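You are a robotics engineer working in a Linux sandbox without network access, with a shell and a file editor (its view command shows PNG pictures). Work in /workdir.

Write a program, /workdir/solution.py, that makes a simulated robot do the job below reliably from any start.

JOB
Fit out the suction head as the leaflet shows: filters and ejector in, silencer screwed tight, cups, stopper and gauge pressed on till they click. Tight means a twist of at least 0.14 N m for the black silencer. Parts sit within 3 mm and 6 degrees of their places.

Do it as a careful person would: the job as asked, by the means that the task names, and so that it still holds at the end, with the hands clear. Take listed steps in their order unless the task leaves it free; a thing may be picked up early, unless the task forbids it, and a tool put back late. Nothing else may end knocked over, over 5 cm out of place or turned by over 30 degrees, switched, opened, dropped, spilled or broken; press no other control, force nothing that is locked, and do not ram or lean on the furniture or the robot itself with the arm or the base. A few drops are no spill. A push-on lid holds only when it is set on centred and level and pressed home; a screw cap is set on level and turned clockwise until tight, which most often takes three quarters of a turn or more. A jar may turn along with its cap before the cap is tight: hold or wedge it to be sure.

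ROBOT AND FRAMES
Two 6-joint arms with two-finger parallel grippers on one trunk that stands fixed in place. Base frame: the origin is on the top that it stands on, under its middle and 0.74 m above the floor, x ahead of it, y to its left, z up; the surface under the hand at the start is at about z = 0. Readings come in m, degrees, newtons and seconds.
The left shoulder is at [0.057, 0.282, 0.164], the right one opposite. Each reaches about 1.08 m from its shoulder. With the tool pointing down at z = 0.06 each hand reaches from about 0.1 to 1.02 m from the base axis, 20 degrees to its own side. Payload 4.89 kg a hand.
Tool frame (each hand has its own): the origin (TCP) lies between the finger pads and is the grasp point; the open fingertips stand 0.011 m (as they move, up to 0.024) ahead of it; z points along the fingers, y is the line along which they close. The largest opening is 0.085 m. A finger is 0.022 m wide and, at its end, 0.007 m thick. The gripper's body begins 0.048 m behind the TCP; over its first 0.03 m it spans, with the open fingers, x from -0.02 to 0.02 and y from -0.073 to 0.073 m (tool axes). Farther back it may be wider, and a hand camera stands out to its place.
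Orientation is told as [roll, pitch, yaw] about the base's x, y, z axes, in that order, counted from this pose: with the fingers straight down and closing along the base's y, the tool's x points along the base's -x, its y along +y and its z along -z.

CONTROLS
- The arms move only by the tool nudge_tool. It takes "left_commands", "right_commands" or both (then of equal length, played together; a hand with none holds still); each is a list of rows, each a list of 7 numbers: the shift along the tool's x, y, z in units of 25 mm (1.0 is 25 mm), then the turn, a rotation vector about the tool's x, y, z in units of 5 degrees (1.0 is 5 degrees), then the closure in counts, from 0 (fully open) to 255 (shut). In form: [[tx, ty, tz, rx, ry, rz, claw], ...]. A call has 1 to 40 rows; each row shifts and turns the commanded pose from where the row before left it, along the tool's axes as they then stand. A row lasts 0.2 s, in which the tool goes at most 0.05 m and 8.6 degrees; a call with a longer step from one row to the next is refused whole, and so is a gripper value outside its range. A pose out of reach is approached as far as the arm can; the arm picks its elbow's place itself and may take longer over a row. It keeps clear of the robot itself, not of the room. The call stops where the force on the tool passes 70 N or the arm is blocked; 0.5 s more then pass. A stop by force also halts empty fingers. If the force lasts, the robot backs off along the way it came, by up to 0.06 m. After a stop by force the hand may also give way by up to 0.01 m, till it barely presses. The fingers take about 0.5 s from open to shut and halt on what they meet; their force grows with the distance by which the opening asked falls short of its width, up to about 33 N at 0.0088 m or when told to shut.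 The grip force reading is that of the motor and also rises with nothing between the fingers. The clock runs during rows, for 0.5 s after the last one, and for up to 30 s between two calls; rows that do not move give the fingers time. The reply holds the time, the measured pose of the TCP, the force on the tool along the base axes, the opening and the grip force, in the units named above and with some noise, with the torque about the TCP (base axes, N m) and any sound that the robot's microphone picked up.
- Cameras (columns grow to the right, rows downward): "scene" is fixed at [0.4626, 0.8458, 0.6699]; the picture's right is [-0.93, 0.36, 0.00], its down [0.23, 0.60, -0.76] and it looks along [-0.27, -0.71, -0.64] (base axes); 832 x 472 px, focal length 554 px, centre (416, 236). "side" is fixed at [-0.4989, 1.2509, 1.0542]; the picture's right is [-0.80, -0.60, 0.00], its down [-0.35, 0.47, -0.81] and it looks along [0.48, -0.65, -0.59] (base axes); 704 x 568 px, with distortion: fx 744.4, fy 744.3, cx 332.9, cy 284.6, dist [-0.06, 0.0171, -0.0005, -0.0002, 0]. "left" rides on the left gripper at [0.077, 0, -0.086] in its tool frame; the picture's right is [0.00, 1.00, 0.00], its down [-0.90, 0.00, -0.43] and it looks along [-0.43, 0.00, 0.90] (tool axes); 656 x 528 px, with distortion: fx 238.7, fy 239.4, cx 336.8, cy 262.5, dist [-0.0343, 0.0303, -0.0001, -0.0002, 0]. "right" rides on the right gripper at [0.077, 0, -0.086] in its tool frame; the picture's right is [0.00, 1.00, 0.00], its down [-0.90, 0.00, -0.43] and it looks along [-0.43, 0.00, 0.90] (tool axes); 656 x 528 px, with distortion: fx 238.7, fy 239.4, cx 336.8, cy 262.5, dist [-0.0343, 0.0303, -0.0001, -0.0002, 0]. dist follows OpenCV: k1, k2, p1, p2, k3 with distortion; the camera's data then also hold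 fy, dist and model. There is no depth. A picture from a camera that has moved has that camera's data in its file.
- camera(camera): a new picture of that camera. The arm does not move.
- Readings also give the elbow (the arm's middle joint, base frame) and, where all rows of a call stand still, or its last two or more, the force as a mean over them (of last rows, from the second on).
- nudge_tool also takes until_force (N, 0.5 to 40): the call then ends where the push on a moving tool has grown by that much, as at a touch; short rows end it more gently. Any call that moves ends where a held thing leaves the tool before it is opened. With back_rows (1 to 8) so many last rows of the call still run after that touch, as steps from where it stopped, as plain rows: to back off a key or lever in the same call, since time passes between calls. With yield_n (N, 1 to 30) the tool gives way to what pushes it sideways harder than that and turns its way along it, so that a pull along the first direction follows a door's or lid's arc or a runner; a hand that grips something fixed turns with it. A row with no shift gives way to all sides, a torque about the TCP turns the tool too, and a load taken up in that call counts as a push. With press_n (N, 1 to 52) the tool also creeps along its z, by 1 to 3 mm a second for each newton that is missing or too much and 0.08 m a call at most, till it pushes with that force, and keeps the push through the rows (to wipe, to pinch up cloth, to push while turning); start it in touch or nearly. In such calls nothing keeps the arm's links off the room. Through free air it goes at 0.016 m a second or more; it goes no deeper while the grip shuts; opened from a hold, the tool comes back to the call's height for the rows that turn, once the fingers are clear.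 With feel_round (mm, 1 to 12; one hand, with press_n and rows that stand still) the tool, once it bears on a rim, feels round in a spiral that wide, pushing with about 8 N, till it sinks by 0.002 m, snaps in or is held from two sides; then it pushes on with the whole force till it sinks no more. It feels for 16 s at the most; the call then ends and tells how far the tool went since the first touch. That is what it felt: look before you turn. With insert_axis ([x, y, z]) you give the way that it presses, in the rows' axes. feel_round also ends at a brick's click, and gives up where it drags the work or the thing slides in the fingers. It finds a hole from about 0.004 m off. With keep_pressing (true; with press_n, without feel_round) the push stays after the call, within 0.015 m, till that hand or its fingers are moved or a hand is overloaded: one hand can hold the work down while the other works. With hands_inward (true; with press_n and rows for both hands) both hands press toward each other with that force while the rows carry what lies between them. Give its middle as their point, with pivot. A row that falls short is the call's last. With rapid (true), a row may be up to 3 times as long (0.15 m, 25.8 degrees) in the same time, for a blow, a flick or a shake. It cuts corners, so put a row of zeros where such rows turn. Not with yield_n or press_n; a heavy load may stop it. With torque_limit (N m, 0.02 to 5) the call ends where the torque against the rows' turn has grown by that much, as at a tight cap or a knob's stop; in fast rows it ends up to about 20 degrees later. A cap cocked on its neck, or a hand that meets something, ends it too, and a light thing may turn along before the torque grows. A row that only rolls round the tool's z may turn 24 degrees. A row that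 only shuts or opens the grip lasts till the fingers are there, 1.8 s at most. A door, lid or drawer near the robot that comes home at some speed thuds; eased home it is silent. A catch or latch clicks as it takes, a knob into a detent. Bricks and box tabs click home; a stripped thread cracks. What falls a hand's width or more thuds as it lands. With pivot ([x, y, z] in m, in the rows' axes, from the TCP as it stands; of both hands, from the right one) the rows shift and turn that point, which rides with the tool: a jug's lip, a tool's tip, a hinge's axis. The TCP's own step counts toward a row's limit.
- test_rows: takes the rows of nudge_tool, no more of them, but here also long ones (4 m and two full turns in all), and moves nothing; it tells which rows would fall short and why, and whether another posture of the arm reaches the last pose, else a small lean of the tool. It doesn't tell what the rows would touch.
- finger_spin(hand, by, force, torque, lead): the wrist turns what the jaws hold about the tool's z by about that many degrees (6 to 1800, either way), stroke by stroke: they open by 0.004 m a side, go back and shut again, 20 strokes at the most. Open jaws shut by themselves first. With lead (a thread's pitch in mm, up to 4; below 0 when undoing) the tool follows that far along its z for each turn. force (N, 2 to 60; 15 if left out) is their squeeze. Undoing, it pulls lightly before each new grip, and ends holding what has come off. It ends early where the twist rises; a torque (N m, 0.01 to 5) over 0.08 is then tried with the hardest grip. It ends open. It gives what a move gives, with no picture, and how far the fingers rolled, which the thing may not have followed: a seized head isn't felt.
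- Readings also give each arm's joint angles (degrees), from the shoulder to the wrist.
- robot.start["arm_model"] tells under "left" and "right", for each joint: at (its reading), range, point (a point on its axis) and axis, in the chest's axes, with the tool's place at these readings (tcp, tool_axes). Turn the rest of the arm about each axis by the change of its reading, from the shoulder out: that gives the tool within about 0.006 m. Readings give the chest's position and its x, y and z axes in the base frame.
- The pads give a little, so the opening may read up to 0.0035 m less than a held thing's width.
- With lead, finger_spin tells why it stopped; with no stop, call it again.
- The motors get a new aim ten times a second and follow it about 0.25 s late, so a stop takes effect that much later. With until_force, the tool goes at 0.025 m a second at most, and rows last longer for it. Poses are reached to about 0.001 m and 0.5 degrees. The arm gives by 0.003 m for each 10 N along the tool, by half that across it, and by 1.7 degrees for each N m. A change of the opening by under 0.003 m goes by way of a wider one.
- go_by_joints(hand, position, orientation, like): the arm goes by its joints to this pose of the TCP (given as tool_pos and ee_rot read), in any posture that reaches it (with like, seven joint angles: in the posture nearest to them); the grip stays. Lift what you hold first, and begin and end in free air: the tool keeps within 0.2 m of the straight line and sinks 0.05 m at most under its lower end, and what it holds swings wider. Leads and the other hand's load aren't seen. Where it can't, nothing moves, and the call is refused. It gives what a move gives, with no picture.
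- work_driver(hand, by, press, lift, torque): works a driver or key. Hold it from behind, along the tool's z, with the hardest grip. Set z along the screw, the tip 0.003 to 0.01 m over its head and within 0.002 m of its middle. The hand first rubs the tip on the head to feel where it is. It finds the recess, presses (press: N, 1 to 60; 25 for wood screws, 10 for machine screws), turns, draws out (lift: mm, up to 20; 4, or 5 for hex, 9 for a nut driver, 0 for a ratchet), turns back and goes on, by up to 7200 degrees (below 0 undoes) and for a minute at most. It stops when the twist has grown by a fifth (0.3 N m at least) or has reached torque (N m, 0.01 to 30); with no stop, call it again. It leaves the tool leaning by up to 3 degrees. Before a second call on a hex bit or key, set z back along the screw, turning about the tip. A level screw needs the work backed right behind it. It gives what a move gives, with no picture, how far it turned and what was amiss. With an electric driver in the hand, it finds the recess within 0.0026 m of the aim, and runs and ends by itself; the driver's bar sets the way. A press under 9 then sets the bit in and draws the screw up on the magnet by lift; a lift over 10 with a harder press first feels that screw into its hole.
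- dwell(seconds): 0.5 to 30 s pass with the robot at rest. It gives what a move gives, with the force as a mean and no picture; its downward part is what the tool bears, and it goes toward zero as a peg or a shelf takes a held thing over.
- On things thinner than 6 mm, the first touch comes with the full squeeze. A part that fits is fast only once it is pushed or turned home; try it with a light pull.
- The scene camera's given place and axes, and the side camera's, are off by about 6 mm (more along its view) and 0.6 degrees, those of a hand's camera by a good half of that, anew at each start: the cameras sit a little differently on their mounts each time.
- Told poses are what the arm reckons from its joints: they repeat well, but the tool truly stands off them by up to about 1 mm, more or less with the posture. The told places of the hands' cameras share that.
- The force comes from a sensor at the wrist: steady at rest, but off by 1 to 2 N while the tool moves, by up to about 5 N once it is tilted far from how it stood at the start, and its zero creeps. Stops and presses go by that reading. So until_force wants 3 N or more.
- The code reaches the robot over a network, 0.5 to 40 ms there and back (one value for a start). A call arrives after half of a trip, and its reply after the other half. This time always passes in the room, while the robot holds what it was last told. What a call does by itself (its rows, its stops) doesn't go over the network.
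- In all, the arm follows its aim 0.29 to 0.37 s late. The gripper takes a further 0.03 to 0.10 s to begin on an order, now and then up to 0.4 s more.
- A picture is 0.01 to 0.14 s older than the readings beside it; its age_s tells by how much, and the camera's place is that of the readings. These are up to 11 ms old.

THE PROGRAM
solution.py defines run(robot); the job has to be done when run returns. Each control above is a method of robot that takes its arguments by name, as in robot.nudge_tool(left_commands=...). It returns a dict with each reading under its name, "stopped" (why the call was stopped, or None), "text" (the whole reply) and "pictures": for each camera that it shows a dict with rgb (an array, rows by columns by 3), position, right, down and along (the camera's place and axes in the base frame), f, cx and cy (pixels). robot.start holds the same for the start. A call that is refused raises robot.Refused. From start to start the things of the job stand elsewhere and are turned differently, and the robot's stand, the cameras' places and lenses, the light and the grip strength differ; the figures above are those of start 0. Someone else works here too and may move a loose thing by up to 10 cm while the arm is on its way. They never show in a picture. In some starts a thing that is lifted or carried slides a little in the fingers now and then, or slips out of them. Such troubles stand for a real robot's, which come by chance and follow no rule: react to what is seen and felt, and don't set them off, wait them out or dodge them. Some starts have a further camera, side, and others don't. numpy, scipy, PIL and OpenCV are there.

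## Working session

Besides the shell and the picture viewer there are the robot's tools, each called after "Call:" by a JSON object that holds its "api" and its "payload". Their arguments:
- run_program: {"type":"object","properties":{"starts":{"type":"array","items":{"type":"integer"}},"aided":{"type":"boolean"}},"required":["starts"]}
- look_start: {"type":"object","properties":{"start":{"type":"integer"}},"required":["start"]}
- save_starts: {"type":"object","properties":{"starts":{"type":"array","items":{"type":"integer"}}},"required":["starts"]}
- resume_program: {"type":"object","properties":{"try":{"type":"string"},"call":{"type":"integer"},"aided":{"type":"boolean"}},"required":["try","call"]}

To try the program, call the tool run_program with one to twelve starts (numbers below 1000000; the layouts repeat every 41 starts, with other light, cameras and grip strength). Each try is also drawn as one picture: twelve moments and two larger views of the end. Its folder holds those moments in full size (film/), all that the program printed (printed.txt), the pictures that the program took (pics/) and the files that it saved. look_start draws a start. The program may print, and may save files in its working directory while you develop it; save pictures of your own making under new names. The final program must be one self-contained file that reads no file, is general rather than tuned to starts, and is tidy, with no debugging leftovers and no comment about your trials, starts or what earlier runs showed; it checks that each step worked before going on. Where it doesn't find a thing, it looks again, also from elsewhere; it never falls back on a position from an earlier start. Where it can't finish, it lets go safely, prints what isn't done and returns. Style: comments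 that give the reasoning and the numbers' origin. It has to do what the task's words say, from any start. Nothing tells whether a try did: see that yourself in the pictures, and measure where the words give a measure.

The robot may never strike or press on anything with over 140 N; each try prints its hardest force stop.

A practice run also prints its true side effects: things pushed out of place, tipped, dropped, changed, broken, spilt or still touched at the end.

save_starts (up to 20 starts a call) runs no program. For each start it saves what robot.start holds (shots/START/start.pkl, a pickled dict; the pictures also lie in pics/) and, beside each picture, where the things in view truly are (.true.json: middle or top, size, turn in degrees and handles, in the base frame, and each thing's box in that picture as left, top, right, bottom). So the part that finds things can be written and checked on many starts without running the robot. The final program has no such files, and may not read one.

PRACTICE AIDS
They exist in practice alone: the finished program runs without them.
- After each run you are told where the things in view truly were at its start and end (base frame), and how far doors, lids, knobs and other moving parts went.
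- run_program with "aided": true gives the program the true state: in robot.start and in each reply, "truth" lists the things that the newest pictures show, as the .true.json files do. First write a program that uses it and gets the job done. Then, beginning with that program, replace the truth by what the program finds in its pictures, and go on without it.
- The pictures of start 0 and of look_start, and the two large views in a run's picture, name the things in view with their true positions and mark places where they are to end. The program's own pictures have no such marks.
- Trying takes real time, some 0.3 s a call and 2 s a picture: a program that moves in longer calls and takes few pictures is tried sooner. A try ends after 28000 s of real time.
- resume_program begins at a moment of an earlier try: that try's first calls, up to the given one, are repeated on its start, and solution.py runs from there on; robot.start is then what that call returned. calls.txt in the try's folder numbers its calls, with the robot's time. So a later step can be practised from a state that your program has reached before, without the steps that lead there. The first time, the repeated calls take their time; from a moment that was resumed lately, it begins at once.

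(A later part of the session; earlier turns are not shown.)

```bash
cd /workdir; cat src/c_arm.py
```

```text
# ---------------------------------------------------------------------- arms

DOWN = np.diag([-1.0, 1, -1])       # the tool's axes when its three angles read 0
JOINT_RANGE = np.array([(-170, -95, 2, -66, -170, -175), (170, 112, 164, 273, 170, 175)])
FOOT = np.array([0.06, -0.42, 0.164])       # where the right arm's first two axes meet
UPPER, FORE, ASIDE, WRIST, HAND = 0.425, 0.392, 0.134, 0.1, 0.242       # from its arm_model


class Chain:
    """An arm's kinematics, elbow up. The left arm is the right one's mirror image."""

    def __init__(self, side):
        self.mirror = np.array([1, -side, 1])

    def forward(self, joints):
        """The tool's pose, and the links as (start, end, radius)."""
        q = np.radians(joints)
        out, aside = heading(joints[0]), heading(joints[0] + 90)

        def lean(by):
            return np.sin(by) * out + np.cos(by) * UP

        elbow = FOOT + UPPER * lean(q[1])
        knuckle = elbow + FORE * lean(q[1] + q[2])
        ahead = lean(q[1] + q[2] - q[3] + np.pi / 2)
        wrist = knuckle + ASIDE * aside + WRIST * ahead
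        z = np.cos(q[4]) * aside - np.sin(q[4]) * lean(q[1] + q[2] - q[3])
        x = -ahead * np.cos(q[5]) - cross(z, ahead) * np.sin(q[5])
        # The upper arm stands 0.138 m aside; the joints' housings overhang by about their radius.
        links = [(FOOT - 0.07 * UP, FOOT + 0.065 * UP, 0.062), (FOOT, FOOT + 0.205 * aside, 0.062),
                 (FOOT + 0.138 * aside, elbow + 0.138 * aside, 0.056),
                 (elbow - 0.04 * aside, elbow + 0.205 * aside, 0.07),
                 (elbow, knuckle, 0.046), (knuckle - 0.05 * aside, knuckle + ASIDE * aside, 0.042),
                 (wrist - (WRIST + 0.055) * ahead, wrist, 0.042),
                 (wrist - 0.055 * z, wrist + (HAND - 0.1) * z, 0.042)]
        axes = np.column_stack([x, cross(z, x), z]) * np.outer(self.mirror, self.mirror)
        return (Pose((wrist + HAND * z) * self.mirror, axes),
                [(start * self.mirror, end * self.mirror, radius) for start, end, radius in links])

    def inverse(self, pose):
        """The joint angles for a pose, or None where it is out of reach."""
        x, _, z = (pose.R * np.outer(self.mirror, self.mirror)).T
        wrist = pose.p * self.mirror - HAND * z - FOOT
        if np.hypot(*wrist[:2]) < 1.5 * ASIDE:
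            return None
        first = np.degrees(np.arctan2(wrist[1], wrist[0]) - np.arcsin(ASIDE / np.hypot(*wrist[:2])))
        out, aside = heading(first), heading(first + 90)
        ahead = unit(cross(z, aside))
        far, high = (wrist - WRIST * ahead) @ out, (wrist - WRIST * ahead)[2]
        bend = np.arccos(np.clip((far ** 2 + high ** 2 - UPPER ** 2 - FORE ** 2) / (2 * UPPER * FORE), -1, 1))
        second = np.arctan2(far, high) - np.arctan2(FORE * np.sin(bend), UPPER + FORE * np.cos(bend))
        joints = np.r_[first, np.degrees([second, bend, second + bend - np.arctan2(-ahead[2], ahead @ out),
                                          np.arccos(z @ aside), np.arctan2(-x @ cross(z, ahead), -x @ ahead)])]
        # Keep off the stops, from folding up, and from where two axes line up and the arm whirls.
        inside = (joints > JOINT_RANGE[0] + 3).all() and (joints < JOINT_RANGE[1] - 3).all()
        return joints if inside and 15 < joints[2] < 157 and 20 < joints[4] < 160 else None

    def leeway(self, joints):
        """By how much the hand keeps further than 30 mm from its own arm.

        That is about where the robot begins to refuse a pose. The forearm may be 15 mm nearer.
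        """
        pose, links = self.forward(joints)
        hand, (middles, radii) = pose.to_world(GRIPPER), balls(links[5:])
        points, radii = np.vstack([hand, middles]), np.r_[np.zeros(len(hand)), radii]
        near = min((rod(*link).distance(points) - radii).min() for link in links[:3])
        return min(near, rod(*links[4]).distance(hand).min() + 0.015) - 0.03

    def reach(self, pose):
        """Like inverse, but also None where the hand comes too near its own arm."""
        joints = self.inverse(pose)
        return joints if joints is not None and self.leeway(joints) > 0 else None

    def rooms(self, path, solids, hand):
        """The least clearance on a path, up to 0.04 m, of the links and of these points of the hand.

        A third figure keeps the hand over any part that was moved unseen: with the usual
        margins it then passes 0.045 m over the bench, and no part is taller than 0.04 m.
        """
        poses, links = zip(*map(self.forward, path))
        middles, radii = balls([link for posture in links for link in posture[2:]])
        points = np.vstack([pose.to_world(hand) for pose in poses])
        return np.array([(clearance(solids, middles, 0.11) - radii).min(),
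                         clearance(solids, points, 0.04).min(), points[:, 2].min() - 0.03])

    def room(self, joints, solids, hand):
        return self.rooms([joints], solids, hand).min()

    def sweep(self, stops):
        """Joint angles from stop to stop, close enough together for one row each."""
        path = []
        for start, end in zip(stops, stops[1:]):
            poses = [self.forward(joints)[0] for joints in np.linspace(start, end, 9)]
            count = 8 * max(row_count(a, b, ROW) for a, b in zip(poses, poses[1:]))
            path += list(np.linspace(start, end, int(count) + 2)[1:])
        return path


def balls(links):
    """Middles and radii of balls that fill the links."""
    middles, radii = [], []
    for start, end, radius in links:
        length = np.sqrt((end - start) @ (end - start))
        count = int(length / 0.04) + 1
        along = 0.6 * radius + (length - 1.2 * radius) * np.arange(count) / max(count - 1, 1)
        middles.append(start + along[:, None] * (end - start) / length)
        radii += [radius] * count
    return np.vstack(middles), np.array(radii)


ROW = 0.045     # the longest step, a tenth under the limit; 8 degrees go with it


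def twist(start, end):
    """The rotation vector from one pose to another, in the first one's axes, in degrees."""
    return Rotation.from_matrix(start.R.T @ end.R).as_rotvec(degrees=True)


def row_count(start, end, step):
    return max(np.linalg.norm(end.p - start.p) / step, np.linalg.norm(twist(start, end)) / 8 * ROW / step)


def line(start, end, step):
    count = int(row_count(start, end, step)) + 1
    spin = twist(start, end)
    return [Pose(start.p + share * (end.p - start.p), start.R @ turn(spin, share))
            for share in np.arange(1, count + 1) / count]


class Setback(Exception):
    """Something did not work this time, and may be tried again."""


class Refusal(Setback):
    """There is no way to a pose. Nothing has moved, and later plans avoid it."""


class Arm(Chain):
    """One arm. Each move starts from the measured pose, so errors do not add up."""
    WIDE = 0.085

    def __init__(self, robot, name, side):
        super().__init__(side)
        self.robot, self.name, self.side = robot, name, side
        self.camera = Camera()
        self.head = None            # the head as this arm reckons places
        self.opening = self.WIDE    # what the fingers are told; 0 is the full squeeze
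        self.held = None            # the part in the fingers, in the tool's frame
        self.heard = ""
        self.refused = []           # poses that it could not get to
        self.free_height = 0.0      # to which it has to rise after a setback
        # Beside the work and above it, and clear of the right-hand wall.
        self.rest = Pose(np.array([0.40, 0.43 * side, 0.28]), DOWN)
        self.read(robot.start)

    def read(self, reply):
        def reading(key):
            return np.array(reply[f"{self.name}_{key}"])

        self.pose = Pose(reading("tool_pos"), Rotation.from_euler("xyz", reading("ee_rot"), True).as_matrix() @ DOWN)
        self.joints = np.delete(reading("joint angles"), 2)     # the third reading is a dummy
        self.gap, self.force = float(reading("finger_gap")), reading("wrist_force")
        self.heard += str(reply.get("heard", ""))
        return reply

    def solids(self, joints, margin=0.015):
        """The arm as an obstacle. The robot keeps more distance from it than from its mast."""
        pose, links = self.forward(joints)
        return ([rod(start, end, radius + margin) for start, end, radius in links]
                + [box(pose, (-66, -85, -125), (112, 85, 35))])

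    def hand(self):
        """Points on the gripper, as it is and as it will be, and on what it holds."""
        if self.held:
            return np.vstack([PALM, finger_points(self.gap), self.held.rims()])
        return np.vstack([PALM, finger_points(self.gap), finger_points(self.opening)])

    def rows(self, poses):
        claw = 255 * (1 - self.opening / self.WIDE)
        return [[*map(float, start.to_local(end.p) / 0.025), *map(float, twist(start, end) / 5), float(claw)]
                for start, end in zip([self.pose] + poses, poses)]

    def can_follow(self, poses):
        """Ask the robot. It takes 40 rows, but long ones, so the poses are thinned out."""
        poses = poses[::-(len(poses) // 40 + 1)][::-1]
        reply = self.robot.test_rows(**{self.name + "_commands": self.rows(poses)})
        return not any("fall short" in key for key in reply)

    def follow(self, poses, **options):
        """Go through the poses; returns whether the call was stopped on the way."""
        rows = self.rows(poses)
        for first in range(0, len(rows), 40):
            reply = self.read(self.robot.nudge_tool(**{self.name + "_commands": rows[first:first + 40]}, **options))
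            if reply["stopped"] or any("leant on" in key for key in reply):
                return True
        return False

    def glide(self, poses):
        """Move through free air. Two more rows at the end let the lagging arm settle."""
        if self.follow(poses + 2 * poses[-1:]) or np.linalg.norm(self.pose.p - poses[-1].p) > 0.015:
            raise Setback(f"the {self.held.kind.name} slipped out of the fingers" if self.has_lost()
                          else f"the {self.name} arm was stopped on its way")

    def slide(self, goal, step=0.02):
        self.glide(line(self.pose, goal, step))

    def feel(self, goal, force, step):
        """Go straight for the goal, and return whether that force was met before it."""
        return self.follow(line(self.pose, goal, step) + [goal], until_force=force)

    def set_fingers(self, opening):
        self.opening = opening
        self.follow([self.pose])

    def route(self, goal, solids):
        """A clear way to the goal, by the joints: direct, or higher up, or by way of a hub."""
        hand, end = self.hand(), self.inverse(goal)
        if end is None:
            return None
        # The way need not be clearer than its ends.
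        margins = np.minimum(0.015, self.rooms([self.joints, end], solids, hand) - 2 * MM)
        leeway = min(0, self.leeway(self.joints), self.leeway(end)) - 2 * MM
        hubs = [[]] + [[Pose(np.array([x, y * self.side, z]), DOWN)]
                       for x, y, z in ((0.34, 0.2, 0.2), (0.40, 0.43, 0.28), (0.34, 0.0, 0.3))]
        for hub, rise in itertools.product(hubs, (0, 0.04, 0.1, 0.18)):
            over = [self.pose.moved(rise * UP), *hub, goal.moved(rise * UP)] if rise else hub
            stops = [self.joints] + [self.reach(pose) for pose in over] + [end]
            if all(stop is not None for stop in stops):
                path = self.sweep(stops)
                if (self.rooms(path, solids, hand) >= margins).all() and min(map(self.leeway, path)) > leeway:
                    poses = [self.forward(joints)[0] for joints in path]
                    if self.can_follow(poses):
                        return poses
        return None

    def travel(self, goal, solids):
        """Go there by a clear way. If that is blocked after all, back off the way that it came."""
        start, poses = self.pose, self.route(goal, solids)
        if poses is None:
            self.refused.append(goal)
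            raise Refusal(f"the {self.name} arm found no clear way")
        self.free_height = 0.0
        try:
            self.glide(poses)
        except Setback:
            if not self.has_lost():
                self.refused.append(goal)
                passed = int(np.argmin([row_count(self.pose, pose, ROW) for pose in poses]))
                back = ([start] + poses)[passed::-1][:6]
                self.follow(line(self.pose, back[0], ROW) + back)
            raise
        self.free_height = goal.p[2]

    def has_lost(self):
        return self.held is not None and self.gap < self.held.kind.width / 2

    def was_refused(self, pose):
        """That also goes for the poses near it, and for the way down from it or up."""
        return any(np.linalg.norm((pose.p - other.p) * [1, 1, 0.25]) < 0.03
                   and np.linalg.norm(twist(pose, other)) < 20 for other in self.refused)
```

```bash
cd /workdir; sed -n 1,290p src/f_job.py
```

```text
# ------------------------------------------------------------------- the job

# Survey poses for the left hand, mirrored for the right: x, y, z and pitch. Between them they
# see all of the bench twice, and they stay above and before anything that stands on it.
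SURVEY = ((0.40, 0.43, 0.28, 0), (0.37, 0.44, 0.24, 25), (0.50, 0.38, 0.30, 0), (0.42, 0.15, 0.26, 0),
          (0.25, 0.12, 0.26, 0), (0.33, 0.30, 0.24, 20))
# Calibration poses: yaw, shift along the head, and height. Opposite yaws tell the camera's offset
# from the head's place, the shifts its roll from the head's yaw, the heights its tilt.
CALIBRATION = ((-90, 0.06, 0.13), (-90, -0.06, 0.19), (0, -0.06, 0.19), (0, 0.06, 0.13),
               (90, 0.06, 0.19), (90, -0.06, 0.13), (180, -0.06, 0.13), (180, 0.06, 0.19))
CLOSE, FAR = 0.16, 0.27         # the camera's distance to judge a part, and to search
GIVE = 0.3 * MM                 # how far the arm yields to each newton


class Stuck(Exception):
    """The job cannot be finished."""


def count_at(spots, part):
    return sum(np.linalg.norm(part.centre - spot) < 0.015 for spot in spots)


def between_pads(part, pose):
    """The part in the tool's frame, once the pads have centred it and squared it up."""
    part = part.to_local(pose)
    return Part(part.kind, part.centre * [1, 0, 1], unit(part.axis * [1, 0, 1]))


def persist(action, *arguments):
    """For an action that plans and goes: where a pose is refused, the next plan avoids it."""
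    for _ in range(7):
        with contextlib.suppress(Refusal):
            return action(*arguments)
    return action(*arguments)


class Job:
    def __init__(self, robot):
        self.robot = robot
        self.arms = [Arm(robot, "left", 1), Arm(robot, "right", -1)]
        self.bench = Bench(self.arms)
        self.active = self.arms[0]
        self.lost = None            # where a part was last, before it was moved or fell
        self.unsearched = []        # where to look next for a missing part
        self.sweeps = 0             # how often the bench has been searched in this step
        self.unseen = []            # where a close look did not show the part, in this step
        self.tried = []             # where a part was seen but not yet lifted, in this step
        self.begun = set()          # each kind and port whose fitting has been begun
        self.looks = Counter()      # how often that has been looked at

    # Moving and looking

    def go(self, arm, pose):
        """One arm works at a time, while the other rests."""
        other = self.bench.other(arm)
        if np.linalg.norm(other.pose.p - other.rest.p) > 0.02:
            self.active = other
            other.travel(other.rest, self.bench.solids() + arm.solids(arm.joints))
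        self.active = arm
        arm.travel(pose, self.bench.solids() + other.solids(other.joints))

    def picture(self, arm):
        other = self.bench.other(arm)
        return View(self.robot.camera(camera=arm.name)["pictures"][arm.name], arm.camera, arm.pose, arm.gap,
                    TRUNK + arm.solids(arm.joints, 0)[:4] + other.solids(other.joints, 0),
                    () if arm.held else self.bench.screens)

    def pictures(self, arm, poses):
        """From as many of the poses as the arm can get to."""
        views = []
        for pose in poses:
            try:
                self.go(arm, pose)
                views.append(self.picture(arm))
            except Setback:
                self.recover()
        return views

    def look_at(self, spot, distance, first, like=DOWN):
        for arm in 3 * [first] + 2 * [self.bench.other(first)]:
            poses = self.bench.viewpoints(arm, spot, distance, like)
            if poses:
                arm.opening = arm.WIDE
                views = self.pictures(arm, poses)
                if len(views) == 2:
                    return views
        raise Setback("there is no place to look from")

    def scan(self, views, spot, span, kinds=KINDS):
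        """Bring the list of parts up to date round the spot; returns those seen."""
        bench, (low, high) = self.bench, self.bench.bounds()
        for part, view in itertools.product(bench.loose, views):
            # One that does not show where it should has gone, or never was there.
            middle = part.centre[None]
            if (part.fit > HUNCH and np.linalg.norm(part.centre - spot) < 1.5 * span and view.sees(middle)[0] > 0.9
                    and max(vote([view], colour, middle)[0] for colour in {*part.kind.pieces} - {"smooth"}) < 0.1
                    and not is_hidden(part.centre, view.pose.p, bench.solids(part))):
                bench.forget(part)
                bench.note([part._replace(fit=HUNCH)])
        seats = [bench.seat(kind, port, self.head_for(views)) for kind in kinds for port in bench.open_ports(kind)]
        parts = [seated(views, seat) for seat in seats if np.abs(seat.centre - spot).max() < span]
        parts = [part for part in parts if part.fit > 0.45 and bench.port_under(part) is not None]
        return parts + find_parts(views, kinds, bench.supports, np.maximum(spot[:2] - span, low),
                                  np.minimum(spot[:2] + span, high), parts + list(bench.fitted.values()), 0.55)

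    def head_for(self, views):
        return next(arm.head for arm in self.arms if arm.camera is views[0].camera)

    # Getting to know the bench

    def survey(self):
        bench, views = self.bench, []
        for arm in self.arms:
            # The hands start over the leaflet: back and up first, then aside.
            arm.slide(Pose(np.array([arm.pose.p[0] - 0.1, arm.pose.p[1], 0.36]), DOWN), ROW)
            arm.travel(arm.rest, TRUNK)
        for shift in np.array([(0, 0, 0), (-0.03, -0.06, -0.02)]):
            for arm in self.arms:
                views += self.pictures(arm, [Pose(([x, y, z] + shift) * [1, arm.side, 1], turn(Y, pitch) @ DOWN)
                                             for x, y, z, pitch in SURVEY])
            bench.head = find_head(views)
            if bench.head:
                break
        else:
            raise Stuck("the suction head is not in sight")
        self.map_furniture(views)
        for arm in self.arms:
            views += self.calibrate(arm)
        bench.head = arm.head
        self.map_furniture(views)
        bench.supports += find_trays(views, bench.head)
        bench.note(find_parts(views, KINDS, bench.supports, *bench.bounds(), [], 0.5))

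    def map_furniture(self, views):
        """Each thing found is masked in the pictures, since its colours would mislead."""
        bench = self.bench
        bench.screens, bench.supports = [], head_solids(bench.head)
        for find in (lambda: wall_solids(bench.head), lambda: find_leaflet(views, bench.head),
                     lambda: find_bin(views)):
            bench.screens += find()
            for view in views:
                view.aim(bench.screens)

    def calibrate(self, arm):
        views = []
        for offset in (0.05, 0.08):     # the camera is 0.077 m behind the fingers
            poses = [Pose(self.bench.head.p + offset * heading(yaw) + [0, shift, height], turn(UP, yaw) @ DOWN)
                     for yaw, shift, height in CALIBRATION]
            poses = [pose for pose in poses if arm.reach(pose) is not None]
            views += self.pictures(arm, sorted(poses, key=lambda pose: arm.inverse(pose)[5]))
            arm.head = calibrate(arm.camera, views, self.bench.head)
            if arm.head:
                return views
        raise Stuck(f"the {arm.name} camera cannot make out the head's bores")

    # Finding a part

    def plan_sweep(self, near):
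        """Cover the bench in cells that one look takes in, outward from this place."""
        low, high = self.bench.bounds()
        xs, ys = np.linspace(low[0] + 0.11, high[0] - 0.1, 3), np.linspace(low[1] + 0.11, high[1] - 0.11, 6)
        spots = grid(xs, ys, [0.015])
        self.unsearched = sorted(spots[clearance(self.bench.screens + TRUNK, spots, 0.01) > 0],
                                 key=lambda spot: np.linalg.norm(spot - near))
        self.sweeps += 1

    def nearer(self, spot):
        """The arm on that side of the bench; in the middle, the one at work."""
        return self.active if abs(spot[1]) < 0.12 else self.arms[int(spot[1] < 0)]

    def failures_at(self, part):
        return 2 * count_at(self.unseen, part) + count_at(self.tried, part)

    def search(self, spot):
        """Look over the bench round a spot. Each sweep looks from another side."""
        try:
            views = self.look_at(spot, FAR, self.nearer(spot), turn(UP, 90 * self.sweeps) @ DOWN)
        except Setback:
            return
        self.bench.note(self.scan(views, spot, 0.14))

    def candidate(self, kind):
        """The part to go for next, searching if none is known."""
        def cost(part):
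            """Any in a port first, then sure ones, and of those the lying ones, while the head is still open."""
            return (self.failures_at(part) + 6 * max(0.45 - part.fit, 0) + 0.3 * (part.axis[2] > 0.7)
                    + np.linalg.norm(part.centre - self.active.pose.p) + 3 * (self.bench.port_under(part) is None))

        if self.lost is not None:
            self.search(self.lost * [1, 1, 0] + 0.015 * UP)
        while True:
            # What hardly fits or keeps failing has to wait till the bench has been searched for others.
            searched = self.sweeps - bool(self.unsearched)
            parts = [part for part in self.bench.loose if part.kind is kind and part.fit >= HUNCH * 0.3 ** searched
                     and self.failures_at(part) < 4 * (1 + searched)]
            near, self.lost = self.active.pose.p if self.lost is None else self.lost, None
            if parts:
                # Of more readings than there are parts left, those that fit worst are likely false.
                wanted = len(self.bench.open_ports(kind))
                return parts[np.argmin([cost(part) + (rank >= wanted) for rank, part in enumerate(parts)])]
            if self.unsearched:
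                self.search(self.unsearched.pop(0))
            elif self.sweeps < 3:
                self.plan_sweep(near)
            else:
                raise Stuck(f"no further {kind.name} is to be found")

    def inspect(self, kind):
        """A part of this kind as seen from close by just now."""
        bench = self.bench
        while True:
            part = self.candidate(kind)
            site, failures = bench.site(part, part, 2 * MM), self.failures_at(part)
            rough = plan_move(site, site, {arm: 0.3 * (arm is not self.active) for arm in self.arms})
            arm, like = (rough.arm, rough.pick.R) if rough else (self.nearer(part.centre), DOWN)
            self.unseen.append(part.centre)
            # Each further look at the same place is from another side.
            views = self.look_at(part.centre, CLOSE, arm, turn(UP, 50 * failures) @ like)
            bench.forget(part)
            found = [seen for seen in self.scan(views, part.centre, 0.06) if seen.fit > bench.CREDIBLE]
            bench.note(found)
            near = [seen for seen in found if seen.kind is kind and np.linalg.norm(seen.centre - part.centre) < 0.03]
            seen = min(near, key=lambda seen: np.linalg.norm(seen.centre - part.centre), default=part)
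            bench.forget(seen)
            if seen is part or bench.port_under(seen) is None:
                seen = identify(kind, views, seen.centre, bench.supports)
            if seen.fit > 1.5 * HUNCH and not bench.explains(seen, found):
                bench.note([seen])
                # A doubtful fit is taken only when the part has shown no better from other sides.
                if seen.fit > 0.32 - 0.03 * failures:
                    self.unseen.pop()
                    return seen
            if part.fit > 0.4:      # it has been moved, and will not be far
                self.lost = part.centre

    # Handling it

    def forgive(self):
        """Allow the poses that have failed once more."""
        for arm in self.arms:
            arm.refused = []

    def approach(self, part):
        """Plan what to do with the part, and bring the fingers over it."""
        costs = {arm: 1.5 * (arm is not self.active) for arm in self.arms}
        plan = self.bench.plan(part, costs, count_at(self.tried, part) > 2)
        if plan is None:
            self.forgive()
            raise Setback(f"there is no way to get at that {part.kind.name}")
        arm, lower, above = plan.arm, lifted(plan.pick, 0.05), hover(plan.pick, plan.part)
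        arm.opening = SHUT if plan.aim == "shove" else plan.part.kind.width + plan.play
        joints = arm.reach(lower)
        clear = joints is not None and arm.room(joints, self.bench.solids(), arm.hand()) > 0.015
        self.go(arm, lower if clear else above)
        arm.free_height = above.p[2]
        return plan

    def descend(self, arm, pose):
        """Feel down to the pose. Should the part not be had from there, the next try differs."""
        arm.refused.append(pose)
        touched = arm.feel(pose, 5, 0.005)
        if np.linalg.norm(arm.pose.p - pose.p) > 3 * MM:
            raise Setback("the fingers could not get down to the part")
        return touched

    def shove(self, plan):
        arm, part = plan.arm, plan.part
        self.descend(arm, plan.pick)
        arm.feel(plan.goal, 10, 0.003)
        self.bench.forget(part)
        self.bench.note([part.moved(arm.pose.p - plan.pick.p)._replace(fit=0.5)])
        arm.slide(hover(arm.pose, part))

    def grip(self, plan):
        arm, kind = plan.arm, plan.part.kind
        if self.descend(arm, plan.pick):
            arm.slide(lifted(arm.pose, 3 * MM))
        arm.set_fingers(0)
        if abs(arm.gap - kind.width) > 0.15 * kind.width + 1.5 * MM:
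            raise Setback(f"the fingers did not close on the {kind.name}")
        arm.held = between_pads(plan.part, arm.pose)
        arm.refused.pop()
        self.bench.forget(plan.part)

    def check_hold(self, arm):
        """See whether the part has slid or turned between the pads.

        Only a clear picture of another pose overrules the old one. A thin part lies too deep in
```

```bash
cd /workdir; sed -n 290,560p src/f_job.py
```

```text
        Only a clear picture of another pose overrules the old one. A thin part lies too deep in
        the pads' shade for that, and has to find its way by feel.
        """
        if arm.held.kind.width < 14 * MM:
            return
        held, view = arm.held.to_world(arm.pose), self.picture(arm)
        outlines = Outlines(held.kind, [view], held.centre, 12 * MM)
        best = outlines.fit([held], 0.4 * MM, 1, FINE, arm.pose)[1][0]
        slides = np.array([(0, 0, 0), (0, 0, 5), (4, 0, 0), (-4, 0, 0)]) * MM @ arm.pose.R.T
        for leans, tilt in (([0], 1), ([0, -15, 15], (10, 1))):
            starts = [Part(held.kind, held.centre + slide, turn(arm.pose.R[:, 1], lean) @ held.axis)
                      for slide in slides for lean in leans]
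            parts, scores = outlines.fit(starts, np.array([1, 0.3, 1]) * MM, tilt, np.r_[COARSE[3:], FINE], arm.pose)
            seen = outlines.rated(parts[scores.argmax()])
            # A lit end over a shaded side looks like the whole part seen end on.
            end_on = abs(seen.axis @ unit(seen.centre - view.pose.p)) > 0.9
            if seen.fit > 0.45 and scores.max() > 1.15 * best and not end_on:
                best, arm.held = scores.max(), between_pads(seen, arm.pose)

    def bring(self, arm, goal):
        """Carry the part over its goal, and return the pose that puts it there."""
        # The hold is never quite as planned, and fingers that touch down a little early do no harm.
        pose = self.bench.site(goal, None, 2.5 * MM).best(arm.held, PLAYS[1], arm)[1]
        if pose is None:
            raise Setback(f"the {goal.kind.name} cannot be put there as it is held")
        self.go(arm, hover(pose, goal))
        self.check_hold(arm)
        return aligned(pose, arm.held, goal)

    def let_go(self, arm, zero):
        """Take the load off first, or the fingers would jump forward as they open."""
        part = arm.held.to_world(arm.pose)
        if arm.force[2] > zero + 2:
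            arm.follow([arm.pose.moved((arm.force[2] - zero - 1) * GIVE * UP)])
        arm.held = None
        arm.set_fingers(arm.gap + PLAYS[1])
        arm.slide(hover(arm.pose, part))

    def set_down(self, arm, goal):
        pose = persist(self.bring, arm, goal)
        arm.slide(pose.moved(0.025 * UP))
        zero = arm.force[2]
        arm.feel(pose.moved(0.006 * UP), 3, 0.004) or arm.feel(pose.moved(-6 * MM * UP), 3, 0.0015)
        self.bench.note([goal._replace(fit=1.0)])
        self.let_go(arm, zero)

    def put_aside(self, arm):
        """Set the held part down in the open: standing if possible, else lying, else as it is held."""
        bench = self.bench
        spots = list(bench.free_spots(arm.pose.p * [1, 1, 0], None))
        for axis, spot in itertools.product([UP, X, Y, -X, -Y, arm.pose.R @ arm.held.axis], spots):
            goal = resting(arm.held.kind, spot, axis)
            if bench.site(goal, None, 2.5 * MM).best(arm.held, PLAYS[1], arm)[1]:
                return self.set_down(arm, goal)
        raise Setback(f"there is no place for the {arm.held.kind.name}")

    def insert(self, arm, port):
        """Lower the part into its port, feeling round for the way in if it meets the rim."""
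        kind = arm.held.kind
        self.begun.add((kind, port))
        pose = persist(self.bring, arm, self.bench.seat(kind, port, arm.head))
        if kind.fixing == "screw" and (angle(arm.held.axis, -UP) > 4 or abs(arm.held.centre[0]) > 3 * MM):
            raise Setback("the silencer has slid off the fingers' axis")
        tops = [part.at(part.kind.length)[2] for (_, at), part in self.bench.fitted.items() if at == port]
        # It goes by feel from over where another of its kind would reach, should one be in the port.
        arm.slide(pose.moved((kind.length + 7 * MM) * UP))
        zero, arm.heard = arm.force[2], ""

        def entered():
            """A thread begins 5 mm over the seat and a catch lower; a rim is 11 mm over it or more."""
            return arm.pose.p[2] < pose.p[2] + 7 * MM or "snap" in arm.heard

        arm.feel(pose.moved(-3 * MM * UP), 4, 0.002)
        if kind.seat + arm.pose.p[2] - pose.p[2] > max([kind.seat + kind.rim] + tops) + 5 * MM:
            arm.refused.append(pose)
            raise Setback(f"something is in the {kind.name}'s way")
        for width in (4, 6):
            if not entered():
                arm.follow([arm.pose] * 5, press_n=12, feel_round=width, insert_axis=list(map(float, -arm.pose.R[2])))
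        if not entered():
            arm.refused.append(pose)
            raise Setback(f"the {kind.name} did not find its way in")
        self.fasten(arm, pose, zero)

    def fasten(self, arm, pose, zero):
        """Press or screw home what is held in its port, and let go. pose is the tool's once it is home."""
        kind = arm.held.kind
        if kind.fixing == "screw":
            return self.screw(arm, pose)
        for force in (15, 25) if kind.fixing == "click" else ():        # a catch takes at 4 to 8 N
            if "snap" not in arm.heard:
                arm.feel(arm.pose.moved((pose.p[2] - arm.pose.p[2] - (force + 15) * GIVE) * UP), force, 0.001)
        if kind.fixing == "click" and "snap" not in arm.heard:
            # It may have clicked before, unheard. Then it holds against a light pull.
            if not arm.feel(arm.pose.moved(10 * MM * UP), 4, 0.001):
                raise Setback(f"the {kind.name} does not click")
        self.let_go(arm, zero)

    def screw(self, arm, pose):
        """Turn the silencer till it is tight: 0.2 N m leaves a margin over the 0.14 asked for."""
        held, arm.held, tight, rolled = arm.held, None, False, 0
        for _ in range(4):      # three turns of its 1.5 mm thread bring it home
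            if not tight:
                reply = arm.read(self.robot.finger_spin(hand=arm.name, by=720, force=20, torque=0.2, lead=1.5))
                tight = "torque asked for" in (reply["stopped"] or "")
                rolled += reply.get("fingers rolled", 0)
        arm.opening = arm.gap
        if tight and rolled < 360 and arm.pose.p[2] > pose.p[2] + 2 * MM:
            arm.read(self.robot.finger_spin(hand=arm.name, by=-720, force=30, lead=-1.5))
            arm.set_fingers(0)
            arm.held = held
            raise Setback("the silencer has jammed high on its thread")
        arm.slide(hover(arm.pose, held.to_world(pose)))
        if not tight:
            self.bench.note([held.to_world(pose)._replace(fit=1.0)])
            raise Setback("the silencer does not get tight")

    # Checking it

    def look_at_port(self, kind, port):
        """Each time from another side, and keeping clear of what may be in it."""
        bench, seat = self.bench, self.bench.seat(kind, port, self.bench.head)
        like = turn(UP, 70 * self.looks[kind, port]) @ self.active.pose.R
        self.looks[kind, port] += 1
        bench.fitted[kind, port] = seat
        try:
            return self.look_at(seat.centre, CLOSE, self.active, like)
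        finally:
            del bench.fitted[kind, port]

    def sits(self, views, kind, port):
        """Whether the pictures show the part down in its place, to 2.5 mm and 5 degrees."""
        head = self.head_for(views)
        seat, least = self.bench.seat(kind, port, head), 0.3
        seen = seated(views, seat)
        if kind.fixing == "drop":       # nothing was felt to take hold, and it might lie across the port
            rival = identify(kind, views, seat.centre, self.bench.supports)
            if rival.fit > seen.fit and self.bench.port_under(rival) != port:
                return False
            # Against sunlit metal a filter hardly shows, but it does hide the dark bore.
            bore = head.to_world(PORTS[port, :3])
            if all(bore_pixel(view, bore, PORTS[port, 3], 2 * MM) is None for view in views):
                least = 1.5 * HUNCH
        return seen.fit > least and angle(seen.axis, UP) < 5 and np.linalg.norm(seen.centre - seat.centre) < 2.5 * MM

    def enter(self, views, kind, port):
        """Enter the part as fitted if the views show it so, and return whether they do."""
        bench, seat = self.bench, self.bench.seat(kind, port, self.bench.head)
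        if not self.sits(views, kind, port):
            return False
        bench.fitted[kind, port] = seat
        bench.loose = [part for part in bench.loose if not seat.contains(part.centre)]
        return True

    def confirm(self, kind, port, views):
        """These views have to show the part in its place, or else those from one of two sides."""
        self.begun.add((kind, port))
        looks = itertools.chain([views] if views else [], (self.look_at_port(kind, port) for _ in range(2)))
        if not any(self.enter(views, kind, port) for views in looks):
            self.lost = self.bench.seat(kind, port, self.bench.head).centre
            raise Setback(f"the {kind.name} does not sit in its place")

    def examine(self, kind, port):
        """See what a fitting that was broken off has left at the port, or the next would run into it."""
        self.begun.remove((kind, port))
        bench, views = self.bench, self.look_at_port(kind, port)
        if not (kind.fixing == "drop" and self.enter(views, kind, port)):       # others may not be fast yet
            seen = self.scan(views, bench.seat(kind, port, bench.head).centre, 0.08, [kind])
            bench.note([part for part in seen if part.fit > bench.CREDIBLE])

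    # The steps

    def fit_one(self, kind):
        """Fit a part of this kind, or bring one a step nearer to that."""
        part = self.inspect(kind)
        port = self.bench.port_under(part)
        self.tried.append(part.centre)
        if port is not None and kind.fixing == "drop" and count_at(self.tried, part) < 2:
            return self.confirm(kind, port, [])
        plan = persist(self.approach, part)
        arm = plan.arm
        if plan.aim == "shove":
            return self.shove(plan)
        self.grip(plan)
        if plan.aim == "fasten":
            self.begun.add((kind, port))
            arm.heard = ""
            self.fasten(arm, aligned(arm.pose, arm.held, self.bench.seat(kind, port, arm.head)), arm.force[2])
        else:
            arm.slide(hover(plan.pick, plan.part))
            self.tried = [spot for spot in self.tried if not count_at([spot], part)]
            if plan.aim != "fit":
                return self.set_down(arm, plan.goal) if plan.aim == "turn" else self.put_aside(arm)
            self.insert(arm, plan.goal)
        self.confirm(kind, plan.goal, [] if kind.fixing == "drop" else [self.picture(arm)])

    def recover(self):
        """Bring the working hand back to free air, empty."""
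        arm = self.active
        if arm.has_lost():
            arm.held, self.lost = None, arm.pose.p
        if not arm.held and not arm.opening:
            arm.set_fingers(min(arm.gap + PLAYS[1], arm.WIDE))
        if arm.pose.p[2] < arm.free_height - 2 * MM:
            arm.feel(lifted(arm.pose, arm.free_height - arm.pose.p[2]), 20, 0.005)
        if arm.held:
            self.put_aside(arm)

    def attempt(self, action, *arguments):
        """Do it; after a setback, get ready to go on. That may itself take a few tries."""
        for step in [functools.partial(action, *arguments)] + 3 * [self.recover]:
            try:
                return step()
            except (Setback, self.robot.Refused) as setback:
                print(f"Setback: {setback}.")

    def do_steps(self):
        for kind, ports in STEPS:
            self.unsearched, self.sweeps, self.unseen, self.tried = [], 0, [], []
            self.forgive()
            for _ in range(4 * len(ports) + 16):
                for port in self.bench.open_ports(kind):
                    if (kind, port) in self.begun:
                        self.attempt(self.examine, kind, port)
                if self.bench.open_ports(kind):
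                    self.attempt(self.fit_one, kind)
            if self.bench.open_ports(kind):
                raise Stuck(f"a {kind.name} could not be fitted")

    def review(self):
        """Look at all that shows on the head once more: a later step may have upset it."""
        bench = self.bench
        for ports in ((END_PORT, PLAIN_PORT, BRASS_PORT), (3, 4, 5, 6, 7, 8)):
            middle = bench.head.to_world([*PORTS[list(ports), :2].mean(0), 0.06])
            views = self.look_at(middle, CLOSE + 0.03, self.active)
            for kind, port in list(bench.fitted):
                if port in ports and kind.fixing != "drop":
                    self.attempt(self.confirm, kind, port, views)

    def work(self):
        self.survey()
        self.do_steps()
        self.attempt(self.review)
        self.do_steps()

    def finish(self):
        self.attempt(self.recover)
        self.attempt(self.go, self.active, self.active.rest)
        left = [f"{len(self.bench.open_ports(kind))} x {kind.name}" for kind in KINDS if self.bench.open_ports(kind)]
        print("Not done: " + ", ".join(left) + "." if left else "Done: all parts are fitted.")


def run(robot):
    job = Job(robot)
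    try:
        job.work()
    except (Stuck, Setback, robot.Refused) as reason:
        print(f"Giving up: {reason}.")
    job.finish()
```

```bash
cd /workdir; sed -n 560,640p runs/022_start50/log.txt | cut -c1-420
```

```text
978.1   #574 travel<go<pictures<look_at r n4  (260.7,-200.6,66.0) [0.2, -0.1, 0.2] F [-0.1, -0.2, 0.4] gap85.1   
978.1   #575 camera 130
978.1 INSP silencer (215.7,-273.7,14.3) T90 h176 f0.58 err(-0.3,0.3,0.3) trueT90
978.1 PLAN right turn cost2.0 lean-90 hold(3.0,0.0,20.9) play14 tilt15 goal silencer (380.0,-80.0,14.3) T90 h45 f0.00
1002.0   #577 travel<go<approach<persist r n25  (214.2,-254.0,84.8) [14.9, -0.1, 175.7] F [-1.0, 0.6, -0.3] gap43.3   
1005.1   #578 feel<descend<grip<fit_one r n12 {'until_force': 5} (213.1,-269.4,34.4) [14.9, -0.1, 176.1] F [-0.6, 0.8, 0.5] gap43.3   
1006.9   #579 set_fingers<grip<fit_one<do_steps r n1  (213.2,-269.3,34.4) [15.0, -0.1, 176.2] F [0.1, 0.3, 0.6] gap28.9   
1009.4   #580 slide<fit_one<do_steps r n8  (215.0,-240.9,134.4) [15.0, -0.1, 176.2] F [-0.6, -0.1, -0.2] gap0.0 stopped in row 8 (right hand): the held thing left the tool; the commanded pose is now the measured one  
1009.4 PRINT Setback: the silencer slipped out of the fingers.
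1010.5   #581 set_fingers<recover<do_steps r n1  (215.0,-240.9,134.4) [15.0, -0.1, 176.2] F [-0.7, -0.1, 0.0] gap8.1   
1016.3   #583 travel<go<pictures<look_at r n25  (291.2,-241.0,199.3) [0.1, 0.1, -0.1] F [-0.3, 0.5, 0.4] gap85.1   
1016.3   #584 camera 131
1018.4   #586 travel<go<pictures<look_at r n6  (165.2,-241.2,166.3) [0.0, -0.1, -0.1] F [0.2, -0.4, 0.7] gap85.1   
1018.4   #587 camera 132
1018.4 CAND silencer (279.8,-266.2,21.0) T90 h148 f0.20
1031.0   #589 travel<go<pictures<look_at r n7  (346.3,-303.8,95.2) [-0.2, -0.1, -29.8] F [-0.9, 0.3, 0.4] gap85.1   
1031.0   #590 camera 133
1032.6   #592 travel<go<pictures<look_at r n4  (281.5,-267.4,76.6) [0.2, 0.2, -29.9] F [-0.2, -0.1, 0.0] gap85.1   
1032.6   #593 camera 134
1032.6 CAND silencer (282.1,-307.4,25.0) T0 h0 f0.10
1051.3   #595 travel<go<pictures<look_at r n6  (319.9,-374.1,99.1) [-0.1, -0.2, -60.1] F [-0.6, 0.2, 0.6] gap85.1   
1051.3   #596 camera 135
1053.0   #598 travel<go<pictures<look_at r n4  (283.1,-308.5,80.5) [0.1, 0.1, -60.1] F [0.0, -0.3, -0.3] gap85.1   
1053.0   #599 camera 136
1053.0 INSP silencer (292.2,-332.1,33.1) T38 h45 f0.32 err(28.2,-78.1,12.1) trueT90
1053.0 PLAN right turn cost7.9 lean-15 hold(-6.2,0.0,16.8) play14 tilt33 goal silencer (480.0,-340.0,19.0) T0 h0 f0.00
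1074.2   #601 travel<go<approach<persist r n10  (294.5,-290.9,97.5) [-32.3, 5.2, -12.5] F [-1.4, 1.0, 0.3] gap42.9   
1077.5   #602 feel<descend<grip<fit_one r n13 {'until_force': 5} (289.6,-322.0,47.5) [-32.3, 5.2, -12.5] F [-1.3, 0.9, 0.6] gap42.9   
1078.8   #603 set_fingers<grip<fit_one<do_steps r n1  (289.6,-321.9,47.4) [-32.3, 5.2, -12.5] F [-1.3, 1.0, 0.2] gap0.0   
1078.8 PRINT Setback: the fingers did not close on the silencer.
1079.9   #604 set_fingers<recover<do_steps r n1  (289.6,-321.9,47.4) [-32.3, 5.2, -12.5] F [-1.1, 0.8, 0.2] gap8.1   
1085.2   #605 feel<recover<do_steps r n23 {'until_force': 20} (298.6,-267.3,137.8) [-32.3, 5.2, -12.5] F [-1.6, 0.9, -0.6] gap8.1   
1085.2 CAND silencer (316.3,-332.0,33.8) T48 h162 f0.32
1087.8   #607 travel<go<pictures<look_at r n8  (382.7,-370.0,107.1) [0.0, 0.0, -30.0] F [-0.4, 0.1, 0.3] gap85.1   
1087.8   #608 camera 137
1089.5   #610 travel<go<pictures<look_at r n4  (392.8,-288.9,85.9) [-0.1, 0.0, -30.0] F [-0.6, -0.7, 0.2] gap85.1   
1089.5   #611 camera 138
1089.5 CAND silencer (263.0,-248.5,48.2) T74 h144 f0.10
1118.8   #613 travel<go<pictures<look_at r n25  (197.2,-210.0,122.5) [-0.3, 0.0, 150.0] F [0.0, 0.2, 0.8] gap85.1   
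1118.8   #614 camera 139
1120.4   #616 travel<go<pictures<look_at r n4  (261.1,-248.1,103.2) [0.3, 0.0, 150.1] F [-0.6, -0.3, 0.1] gap85.1   
1120.4   #617 camera 140
1120.4 CAND silencer (263.9,-253.7,22.6) T92 h145 f0.31
1136.8   #619 travel<go<pictures<look_at r n25  (331.0,-292.3,96.0) [0.4, 0.2, -30.1] F [-1.0, -0.1, 0.1] gap85.1   
1136.8   #620 camera 141
1138.5   #622 travel<go<pictures<look_at r n4  (265.0,-254.6,77.7) [-0.1, 0.0, -30.1] F [-0.2, -0.3, 0.4] gap85.1   
1138.5   #623 camera 142
1138.5 INSP silencer (266.9,-253.1,30.6) T52 h151 f0.46 err(2.9,0.9,9.6) trueT90
1138.5 PLAN right turn cost3.5 lean45 hold(-2.1,0.0,23.0) play14 tilt13 goal silencer (380.0,-80.0,19.0) T0 h0 f0.00
1151.8   #625 travel<go<approach<persist r n5  (267.7,-237.2,103.2) [-11.7, -6.3, -18.7] F [-0.6, 0.1, -0.1] gap43.3   
1154.9   #626 feel<descend<grip<fit_one r n12 {'until_force': 5} (264.3,-247.3,51.8) [-12.3, -6.3, -18.6] F [-0.7, 0.1, 0.6] gap43.3   
1156.3   #627 set_fingers<grip<fit_one<do_steps r n1  (265.0,-246.3,57.9) [-12.2, -6.1, -18.7] F [-1.1, 1.4, 4.5] gap0.0 stopped in row 1 (right hand): the force on the tool passed its limit at 70 N (the readings are from after the  
1156.3 PRINT Setback: the fingers did not close on the silencer.
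1157.9   #628 set_fingers<recover<do_steps r n1  (265.0,-246.1,58.7) [-12.3, -6.3, -18.6] F [-1.1, -0.2, 0.0] gap8.1   
1162.4   #629 feel<recover<do_steps r n19 {'until_force': 20} (270.2,-228.5,143.8) [-12.3, -6.3, -18.6] F [-0.6, -0.3, -0.2] gap8.1   
1162.4 CAND silencer (266.9,-253.1,30.6) T52 h151 f0.46
1167.0   #631 travel<go<pictures<look_at r n19  (265.0,-254.1,86.2) [-0.3, -0.3, -150.0] F [-1.0, -0.2, 0.3] gap85.1   
1167.0   #632 camera 143
1168.8   #634 travel<go<pictures<look_at r n5  (265.6,-340.4,82.1) [0.2, 0.1, -150.0] F [0.0, -0.3, -0.2] gap85.1   
1168.8   #635 camera 144
1190.9   #637 travel<go<pictures<look_at r n21  (344.4,-253.7,198.2) [-0.2, -0.1, -0.4] F [-0.4, -0.2, 0.4] gap85.1   
1190.9   #638 camera 145
1192.9   #640 travel<go<pictures<look_at r n6  (216.6,-253.1,167.8) [0.3, -0.1, 0.1] F [-0.3, -0.3, 0.3] gap85.1   
1192.9   #641 camera 146
1192.9 CAND silencer (292.2,-332.1,33.1) T38 h45 f0.10
1210.4   #643 travel<go<pictures<look_at r n14  (292.4,-255.1,107.0) [0.3, 0.1, 90.0] F [-0.3, -0.4, -0.1] gap85.1   
1210.4   #644 camera 147
1212.1   #646 travel<go<pictures<look_at r n4  (291.8,-330.4,87.9) [-0.1, 0.0, 90.0] F [-0.2, -0.2, 0.0] gap85.1   
1212.1   #647 camera 148
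1212.1 CAND silencer (265.6,-253.8,21.4) T92 h158 f0.10
1224.4   #649 travel<go<pictures<look_at r n6  (227.3,-187.1,95.2) [0.2, 0.0, 119.9] F [0.0, -0.4, 0.2] gap85.1   
1224.4   #650 camera 149
1226.1   #652 travel<go<pictures<look_at r n4  (265.1,-252.7,77.0) [-0.2, 0.1, 120.0] F [-0.3, 0.3, 0.4] gap85.1   
1226.1   #653 camera 150
1226.1 INSP silencer (263.3,-253.4,22.8) T92 h156 f0.26 err(0.3,-0.4,2.8) trueT90
1226.1 PLAN right turn cost7.3 lean120 hold(-9.6,0.0,19.4) play14 tilt31 goal silencer (380.0,-80.0,14.3) T90 h45 f0.00
1245.7   #655 travel<go<approach<persist r n23  (255.7,-270.9,94.3) [17.0, 27.0, -15.8] F [-0.7, -0.6, 0.4] gap43.3   
1248.8   #656 feel<descend<grip<fit_one r n12 {'until_force': 5} (262.1,-258.8,42.9) [17.0, 27.0, -15.7] F [-0.7, -1.1, 0.3] gap43.3   
1249.9   #657 set_fingers<grip<fit_one<do_steps r n1  (262.1,-258.8,42.9) [17.0, 27.0, -15.8] F [-0.6, -0.8, 0.1] gap28.9   
1252.0   #658 slide<fit_one<do_steps r n7  (251.9,-281.0,135.2) [16.5, 27.0, -16.3] F [-1.2, -0.9, 0.3] gap28.9   
1256.4   #660 travel<go<bring<persist r n18  (378.9,-81.9,136.0) [0.0, 30.5, -135.0] F [0.1, -0.7, 0.1] gap28.9   
```

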